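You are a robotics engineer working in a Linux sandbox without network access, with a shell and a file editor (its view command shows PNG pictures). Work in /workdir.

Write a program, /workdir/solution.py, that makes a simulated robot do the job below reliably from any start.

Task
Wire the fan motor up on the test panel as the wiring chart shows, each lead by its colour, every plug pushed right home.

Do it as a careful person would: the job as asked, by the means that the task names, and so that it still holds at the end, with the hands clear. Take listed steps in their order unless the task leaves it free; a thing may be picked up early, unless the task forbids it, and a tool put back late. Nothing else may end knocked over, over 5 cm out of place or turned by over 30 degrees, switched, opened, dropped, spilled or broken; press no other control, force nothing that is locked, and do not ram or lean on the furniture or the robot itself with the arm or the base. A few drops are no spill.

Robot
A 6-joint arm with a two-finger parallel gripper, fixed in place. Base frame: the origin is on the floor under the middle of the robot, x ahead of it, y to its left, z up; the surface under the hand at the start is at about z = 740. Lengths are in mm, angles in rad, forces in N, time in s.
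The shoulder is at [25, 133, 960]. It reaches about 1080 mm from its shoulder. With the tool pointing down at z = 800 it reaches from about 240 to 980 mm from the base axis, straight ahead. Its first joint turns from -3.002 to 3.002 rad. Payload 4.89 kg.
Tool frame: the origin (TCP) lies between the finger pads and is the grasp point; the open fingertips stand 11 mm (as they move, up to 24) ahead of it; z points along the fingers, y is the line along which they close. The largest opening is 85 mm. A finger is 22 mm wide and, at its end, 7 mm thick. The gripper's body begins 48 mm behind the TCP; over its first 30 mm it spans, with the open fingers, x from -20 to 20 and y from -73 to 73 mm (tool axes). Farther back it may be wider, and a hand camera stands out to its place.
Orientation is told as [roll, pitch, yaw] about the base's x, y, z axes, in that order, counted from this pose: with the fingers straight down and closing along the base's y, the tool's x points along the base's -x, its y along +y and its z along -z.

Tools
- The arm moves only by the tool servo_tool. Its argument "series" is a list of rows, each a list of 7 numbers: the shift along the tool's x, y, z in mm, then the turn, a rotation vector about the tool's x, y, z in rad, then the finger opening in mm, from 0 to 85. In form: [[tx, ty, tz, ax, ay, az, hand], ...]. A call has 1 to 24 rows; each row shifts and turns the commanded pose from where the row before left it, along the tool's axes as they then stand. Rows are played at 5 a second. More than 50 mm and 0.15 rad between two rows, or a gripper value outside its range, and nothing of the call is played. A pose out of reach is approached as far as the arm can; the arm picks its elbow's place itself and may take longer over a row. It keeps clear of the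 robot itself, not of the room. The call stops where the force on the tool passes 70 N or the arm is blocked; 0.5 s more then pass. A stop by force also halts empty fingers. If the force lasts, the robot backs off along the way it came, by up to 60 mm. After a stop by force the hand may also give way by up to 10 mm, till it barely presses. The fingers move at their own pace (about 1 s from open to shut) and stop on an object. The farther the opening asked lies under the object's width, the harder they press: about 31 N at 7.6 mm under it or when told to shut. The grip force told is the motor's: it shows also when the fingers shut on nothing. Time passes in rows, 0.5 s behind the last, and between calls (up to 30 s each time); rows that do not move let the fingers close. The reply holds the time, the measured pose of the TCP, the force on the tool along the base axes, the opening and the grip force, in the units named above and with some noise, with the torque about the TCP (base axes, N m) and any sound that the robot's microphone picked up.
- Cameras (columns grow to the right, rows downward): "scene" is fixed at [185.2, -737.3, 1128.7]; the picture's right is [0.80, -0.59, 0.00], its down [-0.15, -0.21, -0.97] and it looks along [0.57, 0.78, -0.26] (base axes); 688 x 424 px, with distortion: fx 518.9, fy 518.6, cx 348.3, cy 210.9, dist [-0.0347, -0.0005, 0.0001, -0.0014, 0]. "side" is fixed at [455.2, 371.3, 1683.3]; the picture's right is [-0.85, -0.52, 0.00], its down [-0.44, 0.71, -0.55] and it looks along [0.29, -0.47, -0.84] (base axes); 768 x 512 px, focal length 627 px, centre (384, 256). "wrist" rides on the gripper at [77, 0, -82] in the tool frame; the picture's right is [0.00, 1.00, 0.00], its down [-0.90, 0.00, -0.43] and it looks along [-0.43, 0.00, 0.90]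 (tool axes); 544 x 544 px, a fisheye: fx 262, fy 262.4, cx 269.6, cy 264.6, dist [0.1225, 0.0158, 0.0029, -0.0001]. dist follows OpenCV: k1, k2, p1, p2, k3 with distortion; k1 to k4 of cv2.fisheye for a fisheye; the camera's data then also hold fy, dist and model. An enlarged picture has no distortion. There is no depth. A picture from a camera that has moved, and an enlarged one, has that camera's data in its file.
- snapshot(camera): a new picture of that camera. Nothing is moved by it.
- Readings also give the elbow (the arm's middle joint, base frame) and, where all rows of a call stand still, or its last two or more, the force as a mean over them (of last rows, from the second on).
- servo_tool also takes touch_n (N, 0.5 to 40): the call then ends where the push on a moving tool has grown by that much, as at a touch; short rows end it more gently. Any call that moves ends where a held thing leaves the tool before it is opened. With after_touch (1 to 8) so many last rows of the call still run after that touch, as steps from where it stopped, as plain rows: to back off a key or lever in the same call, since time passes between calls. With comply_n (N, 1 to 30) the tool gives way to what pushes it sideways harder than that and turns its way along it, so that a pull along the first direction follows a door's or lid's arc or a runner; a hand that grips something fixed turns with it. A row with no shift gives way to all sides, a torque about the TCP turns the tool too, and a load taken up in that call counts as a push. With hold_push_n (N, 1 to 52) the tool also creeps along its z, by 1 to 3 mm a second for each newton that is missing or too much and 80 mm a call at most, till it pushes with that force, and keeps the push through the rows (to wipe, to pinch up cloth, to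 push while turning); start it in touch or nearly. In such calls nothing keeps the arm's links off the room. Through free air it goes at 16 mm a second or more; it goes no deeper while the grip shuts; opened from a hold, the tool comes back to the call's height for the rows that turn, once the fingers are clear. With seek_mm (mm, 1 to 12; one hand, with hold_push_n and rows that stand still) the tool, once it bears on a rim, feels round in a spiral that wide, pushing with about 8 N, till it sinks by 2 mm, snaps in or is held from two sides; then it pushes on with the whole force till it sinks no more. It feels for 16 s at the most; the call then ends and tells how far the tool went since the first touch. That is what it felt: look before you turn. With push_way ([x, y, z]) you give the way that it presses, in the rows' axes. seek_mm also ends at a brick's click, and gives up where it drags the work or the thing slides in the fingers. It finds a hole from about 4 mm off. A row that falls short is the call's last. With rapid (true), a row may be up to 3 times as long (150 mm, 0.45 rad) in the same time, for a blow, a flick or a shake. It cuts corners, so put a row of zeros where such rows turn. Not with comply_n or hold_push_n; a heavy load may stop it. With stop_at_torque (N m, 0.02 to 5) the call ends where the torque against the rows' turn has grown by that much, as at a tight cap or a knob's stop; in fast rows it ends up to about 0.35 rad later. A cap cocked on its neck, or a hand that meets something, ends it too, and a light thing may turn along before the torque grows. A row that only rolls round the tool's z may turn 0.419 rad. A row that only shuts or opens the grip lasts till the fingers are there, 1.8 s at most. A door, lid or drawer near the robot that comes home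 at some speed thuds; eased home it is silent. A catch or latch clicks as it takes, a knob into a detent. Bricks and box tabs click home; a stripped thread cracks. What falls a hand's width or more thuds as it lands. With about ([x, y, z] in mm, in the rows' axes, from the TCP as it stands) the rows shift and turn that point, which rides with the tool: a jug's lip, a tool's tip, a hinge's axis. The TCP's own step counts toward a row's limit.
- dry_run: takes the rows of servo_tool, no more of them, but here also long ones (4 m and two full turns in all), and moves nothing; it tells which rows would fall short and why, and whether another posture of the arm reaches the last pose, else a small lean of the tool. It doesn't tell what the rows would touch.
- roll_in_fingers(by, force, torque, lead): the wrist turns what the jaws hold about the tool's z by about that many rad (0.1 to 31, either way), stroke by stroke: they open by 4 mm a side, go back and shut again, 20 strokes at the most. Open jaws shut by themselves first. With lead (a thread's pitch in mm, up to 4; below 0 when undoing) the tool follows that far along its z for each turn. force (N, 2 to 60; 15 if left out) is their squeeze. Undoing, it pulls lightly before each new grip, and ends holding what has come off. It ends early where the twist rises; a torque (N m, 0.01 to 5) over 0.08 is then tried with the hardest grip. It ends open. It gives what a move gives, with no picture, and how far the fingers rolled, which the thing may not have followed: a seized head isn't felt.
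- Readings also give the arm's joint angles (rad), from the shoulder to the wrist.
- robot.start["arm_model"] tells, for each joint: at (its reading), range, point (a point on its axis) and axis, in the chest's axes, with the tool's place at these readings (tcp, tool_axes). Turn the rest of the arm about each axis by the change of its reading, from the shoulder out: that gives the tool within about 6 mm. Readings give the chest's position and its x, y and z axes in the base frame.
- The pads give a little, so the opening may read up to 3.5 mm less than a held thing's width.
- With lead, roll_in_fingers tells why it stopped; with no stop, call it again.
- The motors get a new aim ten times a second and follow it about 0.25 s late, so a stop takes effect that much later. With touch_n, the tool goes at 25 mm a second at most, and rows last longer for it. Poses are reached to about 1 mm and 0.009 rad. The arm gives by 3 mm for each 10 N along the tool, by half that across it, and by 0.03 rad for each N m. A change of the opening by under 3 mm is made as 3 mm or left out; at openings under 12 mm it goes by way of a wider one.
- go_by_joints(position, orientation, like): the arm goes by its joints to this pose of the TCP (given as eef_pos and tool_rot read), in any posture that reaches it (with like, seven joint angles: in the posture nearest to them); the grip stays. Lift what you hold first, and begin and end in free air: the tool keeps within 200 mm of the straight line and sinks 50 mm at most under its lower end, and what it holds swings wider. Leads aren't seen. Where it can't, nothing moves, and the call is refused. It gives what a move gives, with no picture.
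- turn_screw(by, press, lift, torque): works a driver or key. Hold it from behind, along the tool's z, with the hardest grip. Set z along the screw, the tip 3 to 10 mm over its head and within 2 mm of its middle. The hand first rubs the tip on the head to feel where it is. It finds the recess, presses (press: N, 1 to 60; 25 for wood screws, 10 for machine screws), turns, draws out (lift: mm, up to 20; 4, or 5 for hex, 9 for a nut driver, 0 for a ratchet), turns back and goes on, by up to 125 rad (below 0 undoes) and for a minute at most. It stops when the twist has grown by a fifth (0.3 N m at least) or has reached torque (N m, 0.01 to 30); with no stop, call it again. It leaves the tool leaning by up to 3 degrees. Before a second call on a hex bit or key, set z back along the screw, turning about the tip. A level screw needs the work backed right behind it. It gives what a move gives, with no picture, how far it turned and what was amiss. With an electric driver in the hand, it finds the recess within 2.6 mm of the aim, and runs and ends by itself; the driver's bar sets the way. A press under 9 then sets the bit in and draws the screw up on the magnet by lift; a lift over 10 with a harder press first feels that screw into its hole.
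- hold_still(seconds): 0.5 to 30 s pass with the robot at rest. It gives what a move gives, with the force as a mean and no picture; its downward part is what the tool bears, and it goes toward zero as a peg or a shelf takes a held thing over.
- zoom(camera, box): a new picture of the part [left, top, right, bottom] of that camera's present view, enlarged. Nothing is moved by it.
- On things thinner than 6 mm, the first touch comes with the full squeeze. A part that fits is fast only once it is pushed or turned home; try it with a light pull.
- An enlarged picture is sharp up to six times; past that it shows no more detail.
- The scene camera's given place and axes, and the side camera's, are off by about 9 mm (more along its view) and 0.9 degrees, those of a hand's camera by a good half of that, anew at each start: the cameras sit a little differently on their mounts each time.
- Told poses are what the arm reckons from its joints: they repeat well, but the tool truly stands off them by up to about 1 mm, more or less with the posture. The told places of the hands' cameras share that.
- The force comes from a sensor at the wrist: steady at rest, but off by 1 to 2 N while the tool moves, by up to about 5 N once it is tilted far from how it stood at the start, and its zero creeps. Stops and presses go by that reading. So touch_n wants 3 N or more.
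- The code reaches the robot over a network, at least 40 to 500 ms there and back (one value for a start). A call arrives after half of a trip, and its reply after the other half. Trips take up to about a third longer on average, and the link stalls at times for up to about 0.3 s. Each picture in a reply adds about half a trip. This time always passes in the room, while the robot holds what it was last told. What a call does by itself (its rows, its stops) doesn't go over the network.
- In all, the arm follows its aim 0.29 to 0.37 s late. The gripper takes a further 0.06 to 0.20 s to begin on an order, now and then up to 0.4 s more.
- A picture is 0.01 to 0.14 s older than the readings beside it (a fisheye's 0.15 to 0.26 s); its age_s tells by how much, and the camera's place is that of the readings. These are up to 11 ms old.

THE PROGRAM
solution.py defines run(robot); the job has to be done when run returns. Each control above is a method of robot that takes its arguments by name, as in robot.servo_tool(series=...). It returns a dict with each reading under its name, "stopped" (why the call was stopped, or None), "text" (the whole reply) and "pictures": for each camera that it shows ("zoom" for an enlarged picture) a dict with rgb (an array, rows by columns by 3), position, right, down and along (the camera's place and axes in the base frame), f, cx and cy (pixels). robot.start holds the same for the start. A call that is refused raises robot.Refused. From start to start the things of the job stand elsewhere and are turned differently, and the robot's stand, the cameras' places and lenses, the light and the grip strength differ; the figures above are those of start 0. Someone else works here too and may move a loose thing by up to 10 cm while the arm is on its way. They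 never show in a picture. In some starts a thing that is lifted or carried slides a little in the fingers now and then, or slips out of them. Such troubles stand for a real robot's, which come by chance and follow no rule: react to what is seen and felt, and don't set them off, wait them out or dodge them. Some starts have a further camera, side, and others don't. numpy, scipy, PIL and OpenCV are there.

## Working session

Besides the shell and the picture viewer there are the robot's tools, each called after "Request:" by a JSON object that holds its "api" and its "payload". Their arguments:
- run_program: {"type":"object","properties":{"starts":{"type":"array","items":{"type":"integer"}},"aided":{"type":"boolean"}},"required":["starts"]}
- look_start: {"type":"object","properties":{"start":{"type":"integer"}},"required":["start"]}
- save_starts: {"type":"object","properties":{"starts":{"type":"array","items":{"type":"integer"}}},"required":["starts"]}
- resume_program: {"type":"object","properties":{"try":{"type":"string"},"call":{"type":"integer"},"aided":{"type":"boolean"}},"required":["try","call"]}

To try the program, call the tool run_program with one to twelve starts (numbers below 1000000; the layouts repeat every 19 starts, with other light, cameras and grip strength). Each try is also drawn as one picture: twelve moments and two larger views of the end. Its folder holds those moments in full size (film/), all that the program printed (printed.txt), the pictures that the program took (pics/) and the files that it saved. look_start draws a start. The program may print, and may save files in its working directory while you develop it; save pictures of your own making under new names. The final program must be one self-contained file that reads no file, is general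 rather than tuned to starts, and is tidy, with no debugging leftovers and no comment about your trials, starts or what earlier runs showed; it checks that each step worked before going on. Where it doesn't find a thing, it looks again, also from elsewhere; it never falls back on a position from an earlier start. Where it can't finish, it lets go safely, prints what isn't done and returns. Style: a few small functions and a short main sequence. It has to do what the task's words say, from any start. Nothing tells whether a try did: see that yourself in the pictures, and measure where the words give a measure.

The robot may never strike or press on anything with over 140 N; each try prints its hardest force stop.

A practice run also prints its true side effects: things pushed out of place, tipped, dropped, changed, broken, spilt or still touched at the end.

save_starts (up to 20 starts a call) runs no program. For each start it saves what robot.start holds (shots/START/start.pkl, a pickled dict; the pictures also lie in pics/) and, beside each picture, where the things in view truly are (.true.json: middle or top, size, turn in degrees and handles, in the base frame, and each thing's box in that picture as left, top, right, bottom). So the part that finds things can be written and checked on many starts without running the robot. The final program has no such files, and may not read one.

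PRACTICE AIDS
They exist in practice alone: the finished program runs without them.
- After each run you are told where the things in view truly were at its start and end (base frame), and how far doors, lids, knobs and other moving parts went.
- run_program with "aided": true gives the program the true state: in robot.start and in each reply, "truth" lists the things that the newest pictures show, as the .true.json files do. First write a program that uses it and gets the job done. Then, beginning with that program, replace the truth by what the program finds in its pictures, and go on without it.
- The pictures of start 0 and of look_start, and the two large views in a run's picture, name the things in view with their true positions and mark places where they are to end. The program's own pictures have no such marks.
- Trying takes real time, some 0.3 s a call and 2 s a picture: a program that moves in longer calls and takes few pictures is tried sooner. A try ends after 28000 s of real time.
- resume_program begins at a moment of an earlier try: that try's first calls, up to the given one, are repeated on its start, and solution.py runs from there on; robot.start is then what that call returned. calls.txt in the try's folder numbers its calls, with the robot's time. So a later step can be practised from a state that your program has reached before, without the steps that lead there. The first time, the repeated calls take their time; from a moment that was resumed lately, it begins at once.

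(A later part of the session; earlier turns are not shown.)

View /workdir/tmp/a.png

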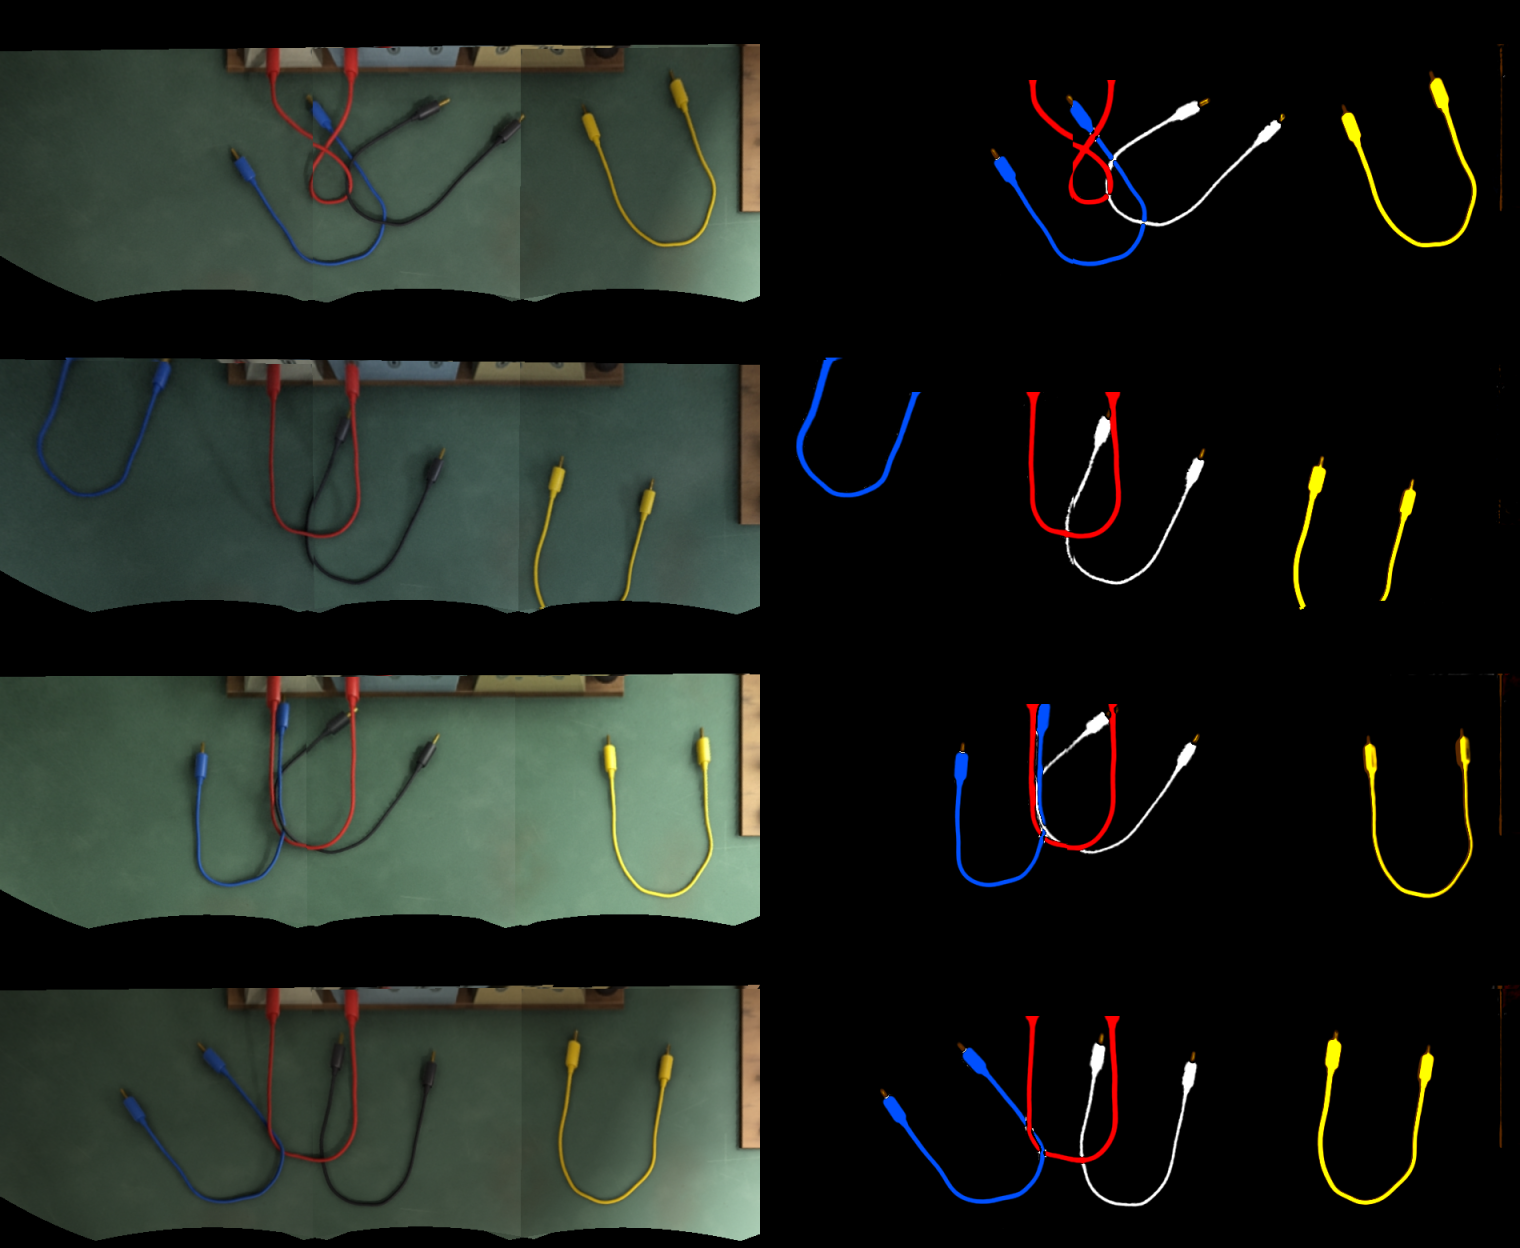

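```bash
cd /workdir; ls; wc -l *.py; cat lib0.py cam.py
```

```text
cam.py
lib0.py
pics
runs
shots
solution.py
start0
tmp
vis0.py
vis1.py
   29 cam.py
   33 lib0.py
  160 solution.py
   84 vis0.py
   64 vis1.py
  370 total
import numpy as np, cv2, pickle, time
from scipy.spatial.transform import Rotation as Rot
DOWN = np.diag([-1.0, 1.0, -1.0])
def pose_of(r):
    return np.array(r['eef_pos'], float), Rot.from_euler('xyz', r['tool_rot']).as_matrix() @ DOWN
def aim(yaw=0.0, lean=0.0, roll=0.0):
    # lean>0: fingers point forward
    return Rot.from_euler('xyz', [roll, -lean, yaw]).as_matrix() @ DOWN
class Arm:
    def __init__(s, robot):
        s.robot = robot; s.last = robot.start; s.hand = 85.0; s.log=[]
    @property
    def pose(s): return pose_of(s.last)
    def rows(s, way, step=45.0, turn=0.13):
        p, R = s.pose; rows=[]
        for q, S in way:
            q=np.array(q,float)
            w = Rot.from_matrix(R.T @ S).as_rotvec()
            n = int(max(1, np.ceil(np.linalg.norm(q-p)/step), np.ceil(np.linalg.norm(w)/turn)))
            for i in range(n):
                Ri = R @ Rot.from_rotvec(w*i/n).as_matrix()
                rows.append([*(Ri.T @ (q-p)/n), *(w/n), s.hand])
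            p, R = q, S
        return [[float(v) for v in r] for r in rows]
    def play(s, rows, **kw):
        for i in range(0, len(rows), 24):
            s.last = s.robot.servo_tool(series=rows[i:i+24], **kw)
            if s.last['stopped']: break
        return s.last
    def go(s, q, S, step=45.0, **kw):
        return s.play(s.rows([(q,S)], step), **kw)
    def keep(s, name, r):
        s.log.append((name, s.last['eef_pos'], s.last['tool_rot'], r))
import numpy as np, cv2
def axes(c): return np.array([c['right'], c['down'], c['along']], float).T
def project(c, P):
    Q = (np.asarray(P,float) - c['position']) @ axes(c)
    x,y,z = Q[...,0],Q[...,1],Q[...,2]
    fy=c.get('fy',c['f'])
    if c.get('model')=='fisheye':
        r=np.hypot(x,y)+1e-9; t=np.arctan2(r,z); k=c['dist']
        d=t*(1+k[0]*t**2+k[1]*t**4+k[2]*t**6+k[3]*t**8)/r
        u,v=x*d,y*d
    else:
        u,v=x/z,y/z
        if 'dist' in c:
            k1,k2,p1,p2,k3=c['dist']; r2=u*u+v*v; g=1+k1*r2+k2*r2**2+k3*r2**3
            u,v=u*g+2*p1*u*v+p2*(r2+2*u*u), v*g+p1*(r2+2*v*v)+2*p2*u*v
    return np.stack([c['f']*u+c['cx'], fy*v+c['cy']],-1)
def rays(c, uv):
    uv=np.asarray(uv,float); u=(uv[...,0]-c['cx'])/c['f']; v=(uv[...,1]-c['cy'])/c.get('fy',c['f'])
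    if c.get('model')=='fisheye':
        d=np.hypot(u,v)+1e-9; t=d.copy(); k=c['dist']
        for _ in range(20):
            t-= (t*(1+k[0]*t**2+k[1]*t**4+k[2]*t**6+k[3]*t**8)-d)/(1+3*k[0]*t**2+5*k[1]*t**4+7*k[2]*t**6+9*k[3]*t**8)
        D=np.stack([u/d*np.sin(t),v/d*np.sin(t),np.cos(t)],-1)
    else:
        D=np.stack([u,v,np.ones_like(u)],-1); D/=np.linalg.norm(D,axis=-1,keepdims=True)
    return D@axes(c).T
def tri(os,ds):
    A=sum(np.eye(3)-np.outer(d,d) for d in ds); b=sum((np.eye(3)-np.outer(d,d))@o for o,d in zip(os,ds))
    P=np.linalg.solve(A,b); return P,[np.linalg.norm(np.cross(P-o,d)) for o,d in zip(os,ds)]
```

```bash
cd /workdir; cat vis0.py vis1.py; cat tmp/show.py; ls tmp runs
```

```text
from scipy.optimize import least_squares
from scipy import ndimage
from itertools import combinations
UP=np.array([0,0,1.0])
SLOTS=np.array([0,50,119,165,211,284,330,376.0])
def level(yaw): return np.array([np.cos(yaw),np.sin(yaw),0.0])
def sample(c,P,img=None):
    uv=project(c,P).astype(np.float32); sh=uv.shape[:-1]
    uv=uv.reshape(-1,sh[-1],2)
    out=cv2.remap(c['rgb'].astype(np.float32) if img is None else img,uv[...,0],uv[...,1],cv2.INTER_LINEAR)
    return out.reshape(sh+out.shape[2:])
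def on_level(c,uv,z):
    d=rays(c,uv); return c['position']+d*((z-c['position'][2])/d[...,2:])
def face_grid(P,yaw,half,res):
    g=np.arange(-half,half+res/2,res)
    return np.asarray(P)+g[None,:,None]*level(yaw-np.pi/2)-g[:,None,None]*UP
def socket_match(c,P,yaw,reach,res=0.25):
    blur=max(0.3,0.7*np.linalg.norm(P-c['position'])/c['f'])
    g=np.arange(-9,9+res/2,res); r=np.hypot(*np.meshgrid(g,g))
    t=np.select([r<2.4,(r>4.5)&(r<7.5)],[0.1,0.7],1.0).astype(np.float32)
    t=cv2.GaussianBlur(t,(0,0),blur/res)
    grid=face_grid(P,yaw,9+reach,res)
    s=cv2.matchTemplate(sample(c,grid).mean(2),t,cv2.TM_CCOEFF_NORMED)
    j,i=np.unravel_index(s[1:-1,1:-1].argmax(),(s.shape[0]-2,s.shape[1]-2)); j+=1;i+=1
    def sub(a,b,d): return float(np.clip(0.5*(a-d)/min(a-2*b+d,-1e-9),-1,1))
    u=(i+sub(*s[j,i-1:i+2]))*res-reach; v=(j+sub(*s[j-1:j+2,i]))*res-reach
    return s[j,i], P+u*level(yaw-np.pi/2)-v*UP
def find_panel(c,z=776.5):
    g=np.log(c['rgb'].astype(np.float32).mean(2)+10)
    d=cv2.GaussianBlur(g,(0,0),2.5)-cv2.GaussianBlur(g,(0,0),1.0)
    v,u=np.nonzero((d==ndimage.maximum_filter(d,5))&(d>0.04))
    uv=np.c_[u,v]; uv=uv[rays(c,uv)[:,2]<-0.15]
    P=on_level(c,uv,z); P=P[(np.linalg.norm(P-c['position'],axis=1)<700)&(P[:,0]>c['position'][0]+80)]
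    m=[socket_match(c,p,0,1.5,0.5) for p in P]
    m=sorted([x for x in m if x[0]>0.6],key=lambda x:-x[0])[:20]
    Z=np.array([complex(*on_level(c,project(c,x[1]),z)[:2]) for x in m])
    best=(0,None)
    for a,b in combinations(sorted(Z,key=lambda q:-q.imag),2):
        for i,j in combinations(range(8),2):
            k=(b-a)/(SLOTS[j]-SLOTS[i])
            if abs(abs(k)-1)>0.06 or abs(np.angle(k*1j))>0.7: continue
            row=a+k*(SLOTS-SLOTS[i])
            sc=np.clip(1-(np.abs(row[:,None]-Z).min(1)/10)**2,0,1).sum()
            if sc>best[0]: best=(sc,row,np.angle(k*1j))
    if best[1] is None: return None
    return best[0], np.c_[best[1].real,best[1].imag,np.full(8,z)], best[2], [round(float(x[0]),2) for x in m]
def box_of(c,P,minsize=90):
    uv=project(c,P); lo,hi=uv.min(0),uv.max(0); mid=(lo+hi)/2; h=np.maximum((hi-lo)/2,minsize/2)
    lo=np.clip(mid-h,0,543); hi=np.clip(mid+h,1,544)
    return [int(lo[0]),int(lo[1]),int(hi[0]),int(hi[1])]
CAM=np.array([77,0,-82.0])
def fix(c,x):
    A=axes(c); c=dict(c); c['position']=c['position']+A@x[:3]; A=A@Rot.from_rotvec(x[3:6]).as_matrix()
    c['right'],c['down'],c['along']=A.T; return c
def cam_now(a):
    p,R=a.pose; s=a.robot.start; p0,R0=pose_of(s); c=dict(s['pictures']['wrist']); M=R@R0.T
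    c['position']=p+M@(c['position']-p0)
    for k in ('right','down','along'): c[k]=M@c[k]
    return c
def row_of(x): return x[6:9]+SLOTS[:,None]*level(x[9]-np.pi/2)
def adjust(pics,x):
    for reach in (14,6,2):
        obs=[]
        for c in pics:
            d=fix(c,x)
            for k,P in enumerate(row_of(x)):
                s,Q=socket_match(d,P,x[9],reach,0.5 if reach>2 else 0.25)
                if s>0.85: obs.append((c,k,project(d,Q)))
        def res(x):
            P=row_of(x); out=[x[:3]/100,x[3:6]*5]
            for c,k,uv in obs:
                d=fix(c,x); out.append((project(d,P[k])-uv)*np.linalg.norm(P[k]-d['position'])/c['f'])
            return np.concatenate(out)
        o=least_squares(res,x,loss='soft_l1',f_scale=0.5,x_scale=[1,1,1,.005,.005,.005,1,1,1,.005]); x=o.x
    return x,len(obs),o.fun.std()
def calibrate(a):
    robot=a.robot
    a.go([620,70,980], aim(0,0.95)); a.last=robot.hold_still(seconds=0.5)
    r=robot.snapshot(camera='wrist'); a.keep('over',r); pics=[r['pictures']['wrist']]
    sc,S,yaw,_=find_panel(pics[0]); mid=S.mean(0)
    for off,yw,ln,rl in [((-170,170,120),-0.6,0.7,0),((-170,100,160),0,0.3,0),((-200,0,130),0,0.7,0.5),((-200,0,130),0,0.7,-0.5),((-170,-170,120),0.6,0.7,0),((-150,-60,100),0,0.5,0)]:
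        R=aim(yw,ln,rl); a.go(mid+off-R@CAM,R); a.last=robot.hold_still(seconds=0.7)
        r=robot.snapshot(camera='wrist'); a.keep('calf',r); pics.append(r['pictures']['wrist'])
    return adjust(pics,np.r_[np.zeros(6),S[0],yaw])
from scipy.optimize import minimize
# hue (deg), tolerance (deg) and half strength of each paint, relative to the bench top
PAINTS = {'red': (4, 17, 0.55), 'yellow': (-72, 25, 0.45), 'blue': (112, 28, 0.36), 'black': (46, 27, 0.125), 'brass': (-60, 28, 0.3)}
def tint(rgb):
    g = np.log(rgb + 8.0)
    return np.stack([g[..., 0] - g[..., 1], g[..., 2] - g[..., 1], g[..., 1]], -1).astype(np.float32)
def shares(t):
    strength = np.hypot(t[..., 0], t[..., 1]); hue = np.degrees(np.arctan2(t[..., 1], t[..., 0]))
    out = {k: np.clip((tol - abs(hue - h)) / 8 + 0.5, 0, 1) * np.clip(strength / half - 0.5, 0, 1) for k, (h, tol, half) in PAINTS.items()}
    out['black'] *= (strength < 0.5) * np.clip((0.6 - t[..., 2]) / 0.3, 0, 1)
    out['yellow'] *= np.clip(t[..., 2] / 0.25 + 0.6, 0, 1)
    out['bench'] = 1 - np.max([*out.values(), np.clip(strength / 0.4 - 0.5, 0, 1)], 0)
    return out
class Map:
    def __init__(s, pics, origin, yaw, a, b, z=745.0):
        s.origin = np.array([origin[0], origin[1], z]); s.yaw = yaw; s.lo = np.array([a[0], b[0]])
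        s.axes = np.array([level(yaw - np.pi / 2), -level(yaw)])
        A, B = np.meshgrid(np.arange(*a), np.arange(*b)); s.A, s.B = A, B
        P = s.origin + np.stack([A, B], -1) @ s.axes
        near = np.full(A.shape, np.inf); T = np.zeros(A.shape + (3,), np.float32); s.rgb = np.zeros(A.shape + (3,), np.uint8)
        panel = (B < 10) & (A > -215) & (A < 455)
        for c in pics:
            uv = project(c, P); h, w = c['rgb'].shape[:2]
            ok = (uv >= 1).all(-1) & (uv[..., 0] < w - 2) & (uv[..., 1] < h - 2)
            D = (P - c['position']) @ axes(c)
            ok &= (D[..., 1] < 0.145 * D[..., 2]) & (D[..., 2] > 0.5 * np.linalg.norm(D, axis=-1))
            rgb = sample(c, P); t = tint(cv2.GaussianBlur(rgb, (0, 0), 0.7))
            small = np.where((ok & ~panel)[..., None], t, np.median(t[ok & ~panel], 0))[::6, ::6]
            bg = ndimage.median_filter(small, (13, 13, 1))
            t -= cv2.resize(bg, A.shape[::-1])
            dist = np.where(ok, np.linalg.norm(P - c['position'], axis=-1), np.inf)
            take = dist < near; near[take] = dist[take]; T[take] = t[take]; s.rgb[take] = rgb[take]
        s.seen = np.isfinite(near) & ~panel; s.T = T
        s.share = {k: v * s.seen for k, v in shares(T).items()}
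    def cell(s, P): return (np.asarray(P) - s.origin) @ s.axes.T - s.lo
    def point(s, uv): return s.origin + (np.asarray(uv) + s.lo) @ s.axes
    def at(s, img, P):
        uv = s.cell(P)
        return ndimage.map_coordinates(img, [uv[..., 1], uv[..., 0]], order=1)
def patch(P, yaw, s, t):
    """Points of a level patch: s along the heading and t across it."""
    S, T = (g.ravel() for g in np.meshgrid(s, t))
    c, n = np.cos(yaw)[..., None], np.sin(yaw)[..., None]
    return np.asarray(P)[..., None, :] + np.stack([S * c - T * n, S * n + T * c, 0 * (S * c)], -1)
def find_plugs(m, colour):
    own = m.share[colour].astype(np.float32); brass = m.share['brass']; bench = m.share['bench']
    thick = cv2.GaussianBlur(own, (0, 0), 5)
    v, u = np.nonzero((thick == ndimage.maximum_filter(thick, 15)) & (thick > 0.45))
    found = []
    for P in m.point(np.c_[u, v])[np.argsort(-thick[v, u])][:12]:
        yaw = 0.0
        for reach, turn in ((9, np.pi), (2.5, 0.16)):
            g = np.linspace(-reach, reach, 7)
            dx, dy, Y = (k.ravel() for k in np.meshgrid(g, g, yaw + np.linspace(-turn, turn, 37 if turn > 1 else 11)))
            Q = P + np.c_[dx, dy, 0 * dx]
            mean = lambda img, s, t: m.at(img, patch(Q, Y, s, t)).mean(-1)
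            body = mean(own, np.arange(-12, 13, 4), [-5, 0, 5])
            rim = mean(own, np.arange(-12, 13, 6), [-10.5, 10.5]) + mean(own, [18, 22, -20], [-6.5, 6.5])
            pin = mean(brass, [18, 22, 26], [0]) - mean(brass, [35, 39, 43], [0])
            tail = mean(own, [-18, -23, -28, -33, -38], [0])
            score = body - 0.5 * rim + 0.35 * pin + 0.35 * tail
            k = score.argmax(); P, yaw = Q[k], Y[k]
        if all(np.linalg.norm(P - f[1]) > 12 for f in found): found.append((score[k], P, (yaw + np.pi) % (2 * np.pi) - np.pi))
    return sorted(found, key=lambda f: -f[0])
import sys, cv2, numpy as np, pickle
def load(run):
    return [(l[0], list(l[3]['pictures'].values())[0], l) for l in pickle.load(open(f'/workdir/runs/{run}/log.pkl','rb'))]
def tile(ims,n,out='/workdir/tmp/a.png',scale=1.0):
    h=max(i.shape[0] for i in ims); w=max(i.shape[1] for i in ims)
    ims=[cv2.copyMakeBorder(np.ascontiguousarray(i),0,h-i.shape[0],0,w-i.shape[1],0) for i in ims]
    while len(ims)%n: ims.append(np.zeros_like(ims[0]))
    m=np.vstack([np.hstack(ims[k:k+n]) for k in range(0,len(ims),n)])
    if scale!=1: m=cv2.resize(m,None,fx=scale,fy=scale,interpolation=cv2.INTER_AREA)
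    cv2.imwrite(out,m[:,:,::-1])
runs:
002_start0
003_start1
003_start16
003_start5
003_start7
004_start0
004_start2
004_start9
005_start0
006_start0
006_start11
006_start16
006_start5
007_start5
008_start5

tmp:
a.png
b.png
ba.py
g.py
m_scene_0.png
m_scene_1.png
m_scene_2.png
m_scene_3.png
m_side_0.png
m_side_1.png
m_side_2.png
m_side_3.png
m_wrist_0.png
m_wrist_1.png
m_wrist_2.png
m_wrist_3.png
mont.py
show.py
tile.py
v.pkl
```

```bash
cd /workdir; cat solution.py | sed -n '/^def run/,$p' | head -150; ls *.py; cat tmp/g.py
```

```text
def run(robot):
    out=open('notes.txt','w'); np.set_printoptions(precision=1,suppress=True)
    def say(*s): print(*s,file=out,flush=True)
    def rep(n):
        r=a.last; t=[(t['centre'],t['yaw'],t['tilt']) for t in r.get('truth',[]) if t['name']=='red plug' and t['centre'][2]>760]
        say(n,r['t'],r['eef_pos'],r['tool_rot'][1],r.get('mean force',r['ft_force']),r['opening'],(r['stopped'] or '')[:20],r.get('heard'),t)
    a=Arm(robot); a.hand=0; a.last=robot.hold_still(seconds=0.5); R=a.pose[1]; n=level(0)
    robot.snapshot(camera='wrist')
    def mv(v,**k): a.play([[*map(float,R.T@v),0,0,0,0],[0]*7,[0]*7],**k); rep(v)
    for k in range(3): mv(n*7.5)
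    for k in range(4): mv(-UP*0.7)
    for k in range(10): mv(UP*0.7)
    for k in range(3): mv(n*2)
    for k in range(10): mv(-n*1.5)
cam.py
lib0.py
solution.py
vis0.py
vis1.py
from tmp.show import *
from cam import *
exec(open('lib0.py').read()); exec(open('vis0.py').read()); exec(open('vis1.py').read())
np.set_printoptions(precision=1,suppress=True,linewidth=200)
COL={'red':(255,0,0),'yellow':(255,255,0),'blue':(0,80,255),'black':(255,255,255),'brass':(90,40,0)}
ims=[]; T=[]; Fs=[]
for run in ['006_start0','006_start5','006_start11','006_start16']:
    L=[l for l in load(run) if l[0]=='survey']; x=pickle.load(open(f'runs/{run}/x.pkl','rb'))
    for k in range(0,len(L),3):
        t0=time.time()
        m=Map([fix(l[1],x) for l in L[k:k+3]],x[6:9],x[9],(-330,620),(-90,300))
        truth={tuple(t['centre']):t for l in L[k:k+3] for t in l[2][3]['truth'] if 'plug' in t['name']}
        for col in ('red','black','yellow','blue'):
            F=find_plugs(m,col); used=set()
            for t in truth.values():
                if t['name']!=col+' plug' or t['centre'][2]>750: continue
                yaw=np.radians(t['yaw']+90); P=np.array(t['centre'])-3.5*level(yaw)
                e=[np.linalg.norm((f[1]-P)[:2]) for f in F]
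                if e and min(e)<8:
                    i=int(np.argmin(e)); used.add(i); T.append((F[i][0],e[i],np.degrees(F[i][2]-yaw),run,k,col))
                else: print('miss',run,k,col,P)
            Fs+=[(round(f[0],2),run[4:],k,col,(m.cell(f[1])+m.lo).round()) for i,f in enumerate(F) if i not in used and f[0]>0.5 and not(abs((m.cell(f[1])+m.lo)[1])<45 and -30<(m.cell(f[1])+m.lo)[0]<410)]
        if k==6:
            v=sum(m.share[c][...,None]*np.array(COL[c]) for c in COL).clip(0,255).astype(np.uint8)
            ims+=[m.rgb,v]
print(time.time()-t0)
T.sort(); print(len(T)); [print(np.round(t[:3],2),t[3:]) for t in T[:8]]
print('err',np.percentile([t[1] for t in T],[50,95,100]),np.percentile([abs(t[2]) for t in T],[50,95,100]))
print(sorted(Fs,key=lambda f:-f[0])[:10])
tile(ims,2,scale=0.8)
```

View /workdir/start0/pics/000_scene.png

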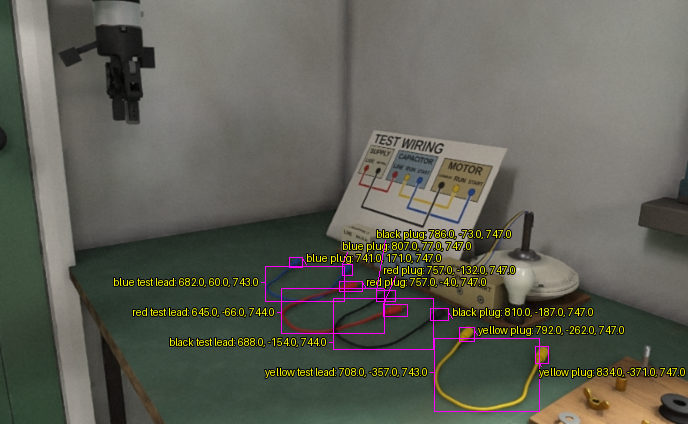

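View /workdir/start0/pics/000_side.png

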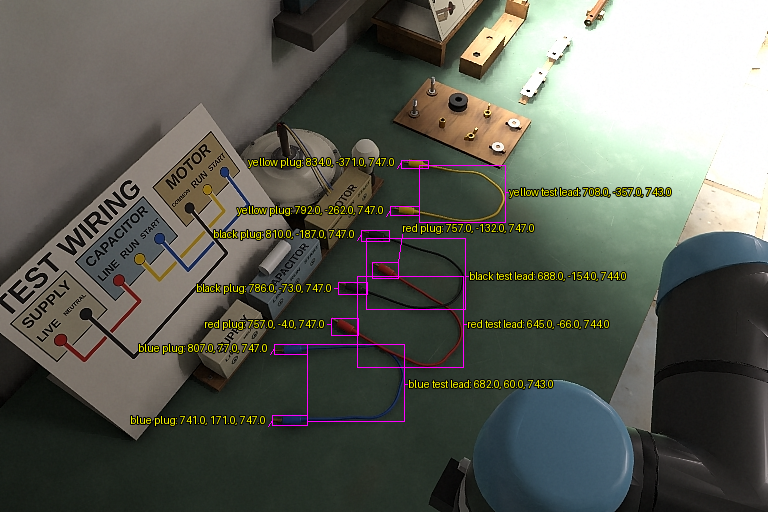

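```bash
cd /workdir; python3 -m tmp.g; ls runs/006_start0 | head -20; ls runs/006_start0/pics | head; cat runs/006_start0/notes.txt | head -60
```

```text
miss 006_start0 30 black [840.6 -66.5 747. ]
miss 006_start5 0 blue [860.7 532.3 747. ]
miss 006_start5 0 blue [818.7 424.3 747. ]
miss 006_start5 3 blue [860.7 532.3 747. ]
miss 006_start5 3 blue [818.7 424.3 747. ]
miss 006_start5 6 blue [860.7 532.3 747. ]
miss 006_start5 6 blue [818.7 424.3 747. ]
miss 006_start5 9 blue [860.7 532.3 747. ]
miss 006_start5 9 blue [818.7 424.3 747. ]
miss 006_start5 12 black [749.7 183.9 747. ]
miss 006_start5 12 blue [860.7 532.3 747. ]
miss 006_start5 12 blue [818.7 424.3 747. ]
miss 006_start5 15 blue [860.7 532.3 747. ]
miss 006_start5 15 blue [818.7 424.3 747. ]
miss 006_start5 18 blue [860.7 532.3 747. ]
miss 006_start5 18 blue [818.7 424.3 747. ]
miss 006_start5 21 blue [860.7 532.3 747. ]
miss 006_start5 21 blue [818.7 424.3 747. ]
miss 006_start5 24 blue [860.7 532.3 747. ]
miss 006_start5 24 blue [818.7 424.3 747. ]
miss 006_start5 27 blue [860.7 532.3 747. ]
miss 006_start5 27 blue [818.7 424.3 747. ]
miss 006_start5 30 blue [860.7 532.3 747. ]
miss 006_start5 30 blue [818.7 424.3 747. ]
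miss 006_start11 12 blue [729.5 186.2 748. ]
0.42189550399780273
197
[ 0.6  4.9 -1.7] ('006_start0', 36, 'black')
[ 0.8  0.5 -1. ] ('006_start0', 39, 'black')
[0.8 0.8 0.3] ('006_start0', 33, 'black')
[ 1.1  5.2 -4.2] ('006_start11', 15, 'yellow')
[ 1.1  5.2 -4.2] ('006_start11', 6, 'yellow')
[ 1.1  3.4 -2.3] ('006_start11', 18, 'yellow')
[ 1.1  5.2 -4.2] ('006_start11', 12, 'yellow')
[ 1.1  3.4 -2.3] ('006_start11', 0, 'yellow')
err [2.  3.6 5.2] [0.8 2.3 4.2]
[(np.float32(1.35), 'start5', 36, 'yellow', array([274., 103.])), (np.float32(1.34), 'start0', 27, 'yellow', array([241., 105.])), (np.float32(1.34), 'start16', 24, 'yellow', array([243., 110.])), (np.float32(1.34), 'start16', 27, 'yellow', array([243., 109.])), (np.float32(1.33), 'start5', 33, 'yellow', array([259.,  89.])), (np.float32(1.33), 'start5', 39, 'yellow', array([278., 106.])), (np.float32(1.33), 'start5', 42, 'yellow', array([258.,  93.])), (np.float32(1.33), 'start16', 30, 'yellow', array([245., 106.])), (np.float32(1.32), 'start0', 24, 'yellow', array([242., 108.])), (np.float32(1.32), 'start5', 36, 'yellow', array([255.,  91.]))]
calls.txt
film
film.png
log.pkl
notes.txt
pics
printed.txt
solution.py
x.pkl
000_scene.json
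000_scene.png
000_side.json
000_side.png
000_wrist.json
000_wrist.png
003_wrist.json
003_wrist.png
007_wrist.json
007_wrist.png
[  0.5   2.4  -9.4  -0.   -0.   -0.  859.2 145.1 776.9  -0. ] 51 0.15098033481837947
red [(array([757.,  -4., 747.]), -1), (array([ 757., -132.,  747.]), -3)]
to 2
  {'name': 'red plug', 'centre': [757.0, -4.0, 747.0], 'size': [14.0, 13.0, 53.0], 'yaw': -91.0, 'tilt': 88, 'foot_top_z': [740.0, 754.0]}
  above 48.9 [743.8, -3.9, 778.2] [-0.2, -0.8, -0.4] 21.4 0.1  []
  touch 50.5 [744.5, -4.2, 766.3] [0.2, -0.6, -0.6] 21.4 0.1  []
  shut 52.0 [744.5, -4.0, 766.4] [0.1, -0.5, -0.5] 14.0 31.1  []
  tip in tool [-33.    0.2  28.4]
  near 54.8 [760.1, 26.2, 831.0] [0.0, -0.5, -1.1] 14.0 30.5  []
   {'name': 'red plug', 'centre': [773.0, 26.0, 812.0], 'size': [14.0, 13.0, 53.0], 'yaw': -90.0, 'tilt': 89, 'foot_top_z': [804.0, 819.0]}
  tip now [-33.3  -0.2  28.2]
  front 59.6 [812.3, 26.0, 796.2] [-0.3, -0.9, -0.9] 14.0 31.0  []
  off [-0.2 -0.1  0.1]
  off [ 0.5 -0.2  0.1]
  enter 64.3 [826.0, 26.1, 795.7] [-5.6, -0.1, -0.4] 14.0 30.9  []
  depth 5.885713179350895
  home 66.9 [837.4, 26.0, 796.1] [-18.6, 0.1, 1.0] 14.0 31.2  ['heard: snap']
  depth 17.28576489395062
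  seated [array([-9.1, -0.1, -0.9])]
red [(array([761., -98., 747.]), 9)]
to 0
  {'name': 'red plug', 'centre': [761.0, -98.0, 747.0], 'size': [14.0, 13.0, 53.0], 'yaw': -81.0, 'tilt': 90, 'foot_top_z': [740.0, 753.0]}
  above 90.9 [748.3, -100.1, 777.8] [0.4, -0.3, -0.9] 22.2 0.0  []
  touch 92.5 [748.1, -100.3, 766.5] [0.0, -0.4, -0.8] 22.2 0.0  []
  shut 94.0 [748.0, -100.2, 766.6] [0.1, -0.2, -0.5] 14.0 30.9  []
  tip in tool [-33.6   0.1  28.8]
  near 98.2 [759.6, 144.6, 832.2] [-0.4, -0.7, -1.2] 14.0 31.3  []
   {'name': 'red plug', 'centre': [773.0, 145.0, 812.0], 'size': [14.0, 13.0, 53.0], 'yaw': -90.0, 'tilt': 90, 'foot_top_z': [805.0, 820.0]}
  tip now [-34.    0.3  29.2]
  front 103.1 [811.4, 144.7, 797.0] [-0.3, -0.5, -1.0] 14.0 31.1  []
  off [ 0.1  0.2 -0.5]
  off [-0.5  0.2 -0.2]
  enter 107.8 [825.7, 145.2, 796.0] [-6.4, 0.8, 0.1] 14.0 30.8  []
  depth 6.208197986500248
  home 110.2 [836.6, 145.5, 795.7] [-21.4, 0.2, 2.2] 14.0 30.8  ['heard: snap']
  depth 17.108036427812337
  seated [array([-9.2, -0.1, -0.9])]
black [(array([811., -62., 747.]), -63), (array([ 786., -162.,  747.]), -46)]
to 5
  {'name': 'black plug', 'centre': [786.0, -162.0, 747.0], 'size': [14.0, 13.0, 53.0], 'yaw': -136.0, 'tilt': 90, 'foot_top_z': [740.0, 753.0]}
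  above 133.2 [777.6, -152.2, 778.4] [-0.2, -1.0, 0.0] 21.4 0.1  []
  touch 135.1 [777.0, -152.9, 766.3] [0.0, -1.2, 0.3] 21.4 0.0  []
  shut 136.5 [776.9, -153.0, 766.4] [-0.2, -1.0, 0.5] 14.0 30.9  []
  tip in tool [-33.3   0.3  28.5]
  near 140.2 [759.6, -138.8, 831.7] [0.0, -0.9, -1.1] 14.0 30.7  []
   {'name': 'black plug', 'centre': [772.0, -139.0, 812.0], 'size': [14.0, 13.0, 53.0], 'yaw': -90.0, 'tilt': 90, 'foot_top_z': [805.0, 819.0]}
  tip now [-32.8  -0.4  28.7]
  front 145.1 [811.4, -139.8, 795.5] [0.0, -0.9, -0.8] 14.0 30.7  []
  off [0.3 0.6 0.8]
  off [ 0.3 -0.5 -0.1]
  enter 149.8 [826.1, -138.7, 796.1] [-4.7, 0.4, -0.3] 14.0 30.7  []
  depth 6.370964245177073
  home 152.2 [837.9, -138.7, 795.9] [-20.7, 0.7, 1.6] 14.0 30.8  ['heard: snap']
  depth 18.17096256678047
  seated [array([-10. ,  -0.1,  -0.9])]
black [(array([829., -55., 747.]), -61)]
to 1
  {'name': 'black plug', 'centre': [829.0, -55.0, 747.0], 'size': [14.0, 13.0, 53.0], 'yaw': -151.0, 'tilt': 90, 'foot_top_z': [740.0, 754.0]}
  above 176.6 [822.8, -43.6, 785.3] [-7.0, -0.6, 14.7] 21.4 0.0  []
  touch 177.8 [822.6, -42.4, 784.1] [-3.9, 0.5, 0.7] 21.4 0.1 stopped in row 3: the force on the tool changed by []
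```

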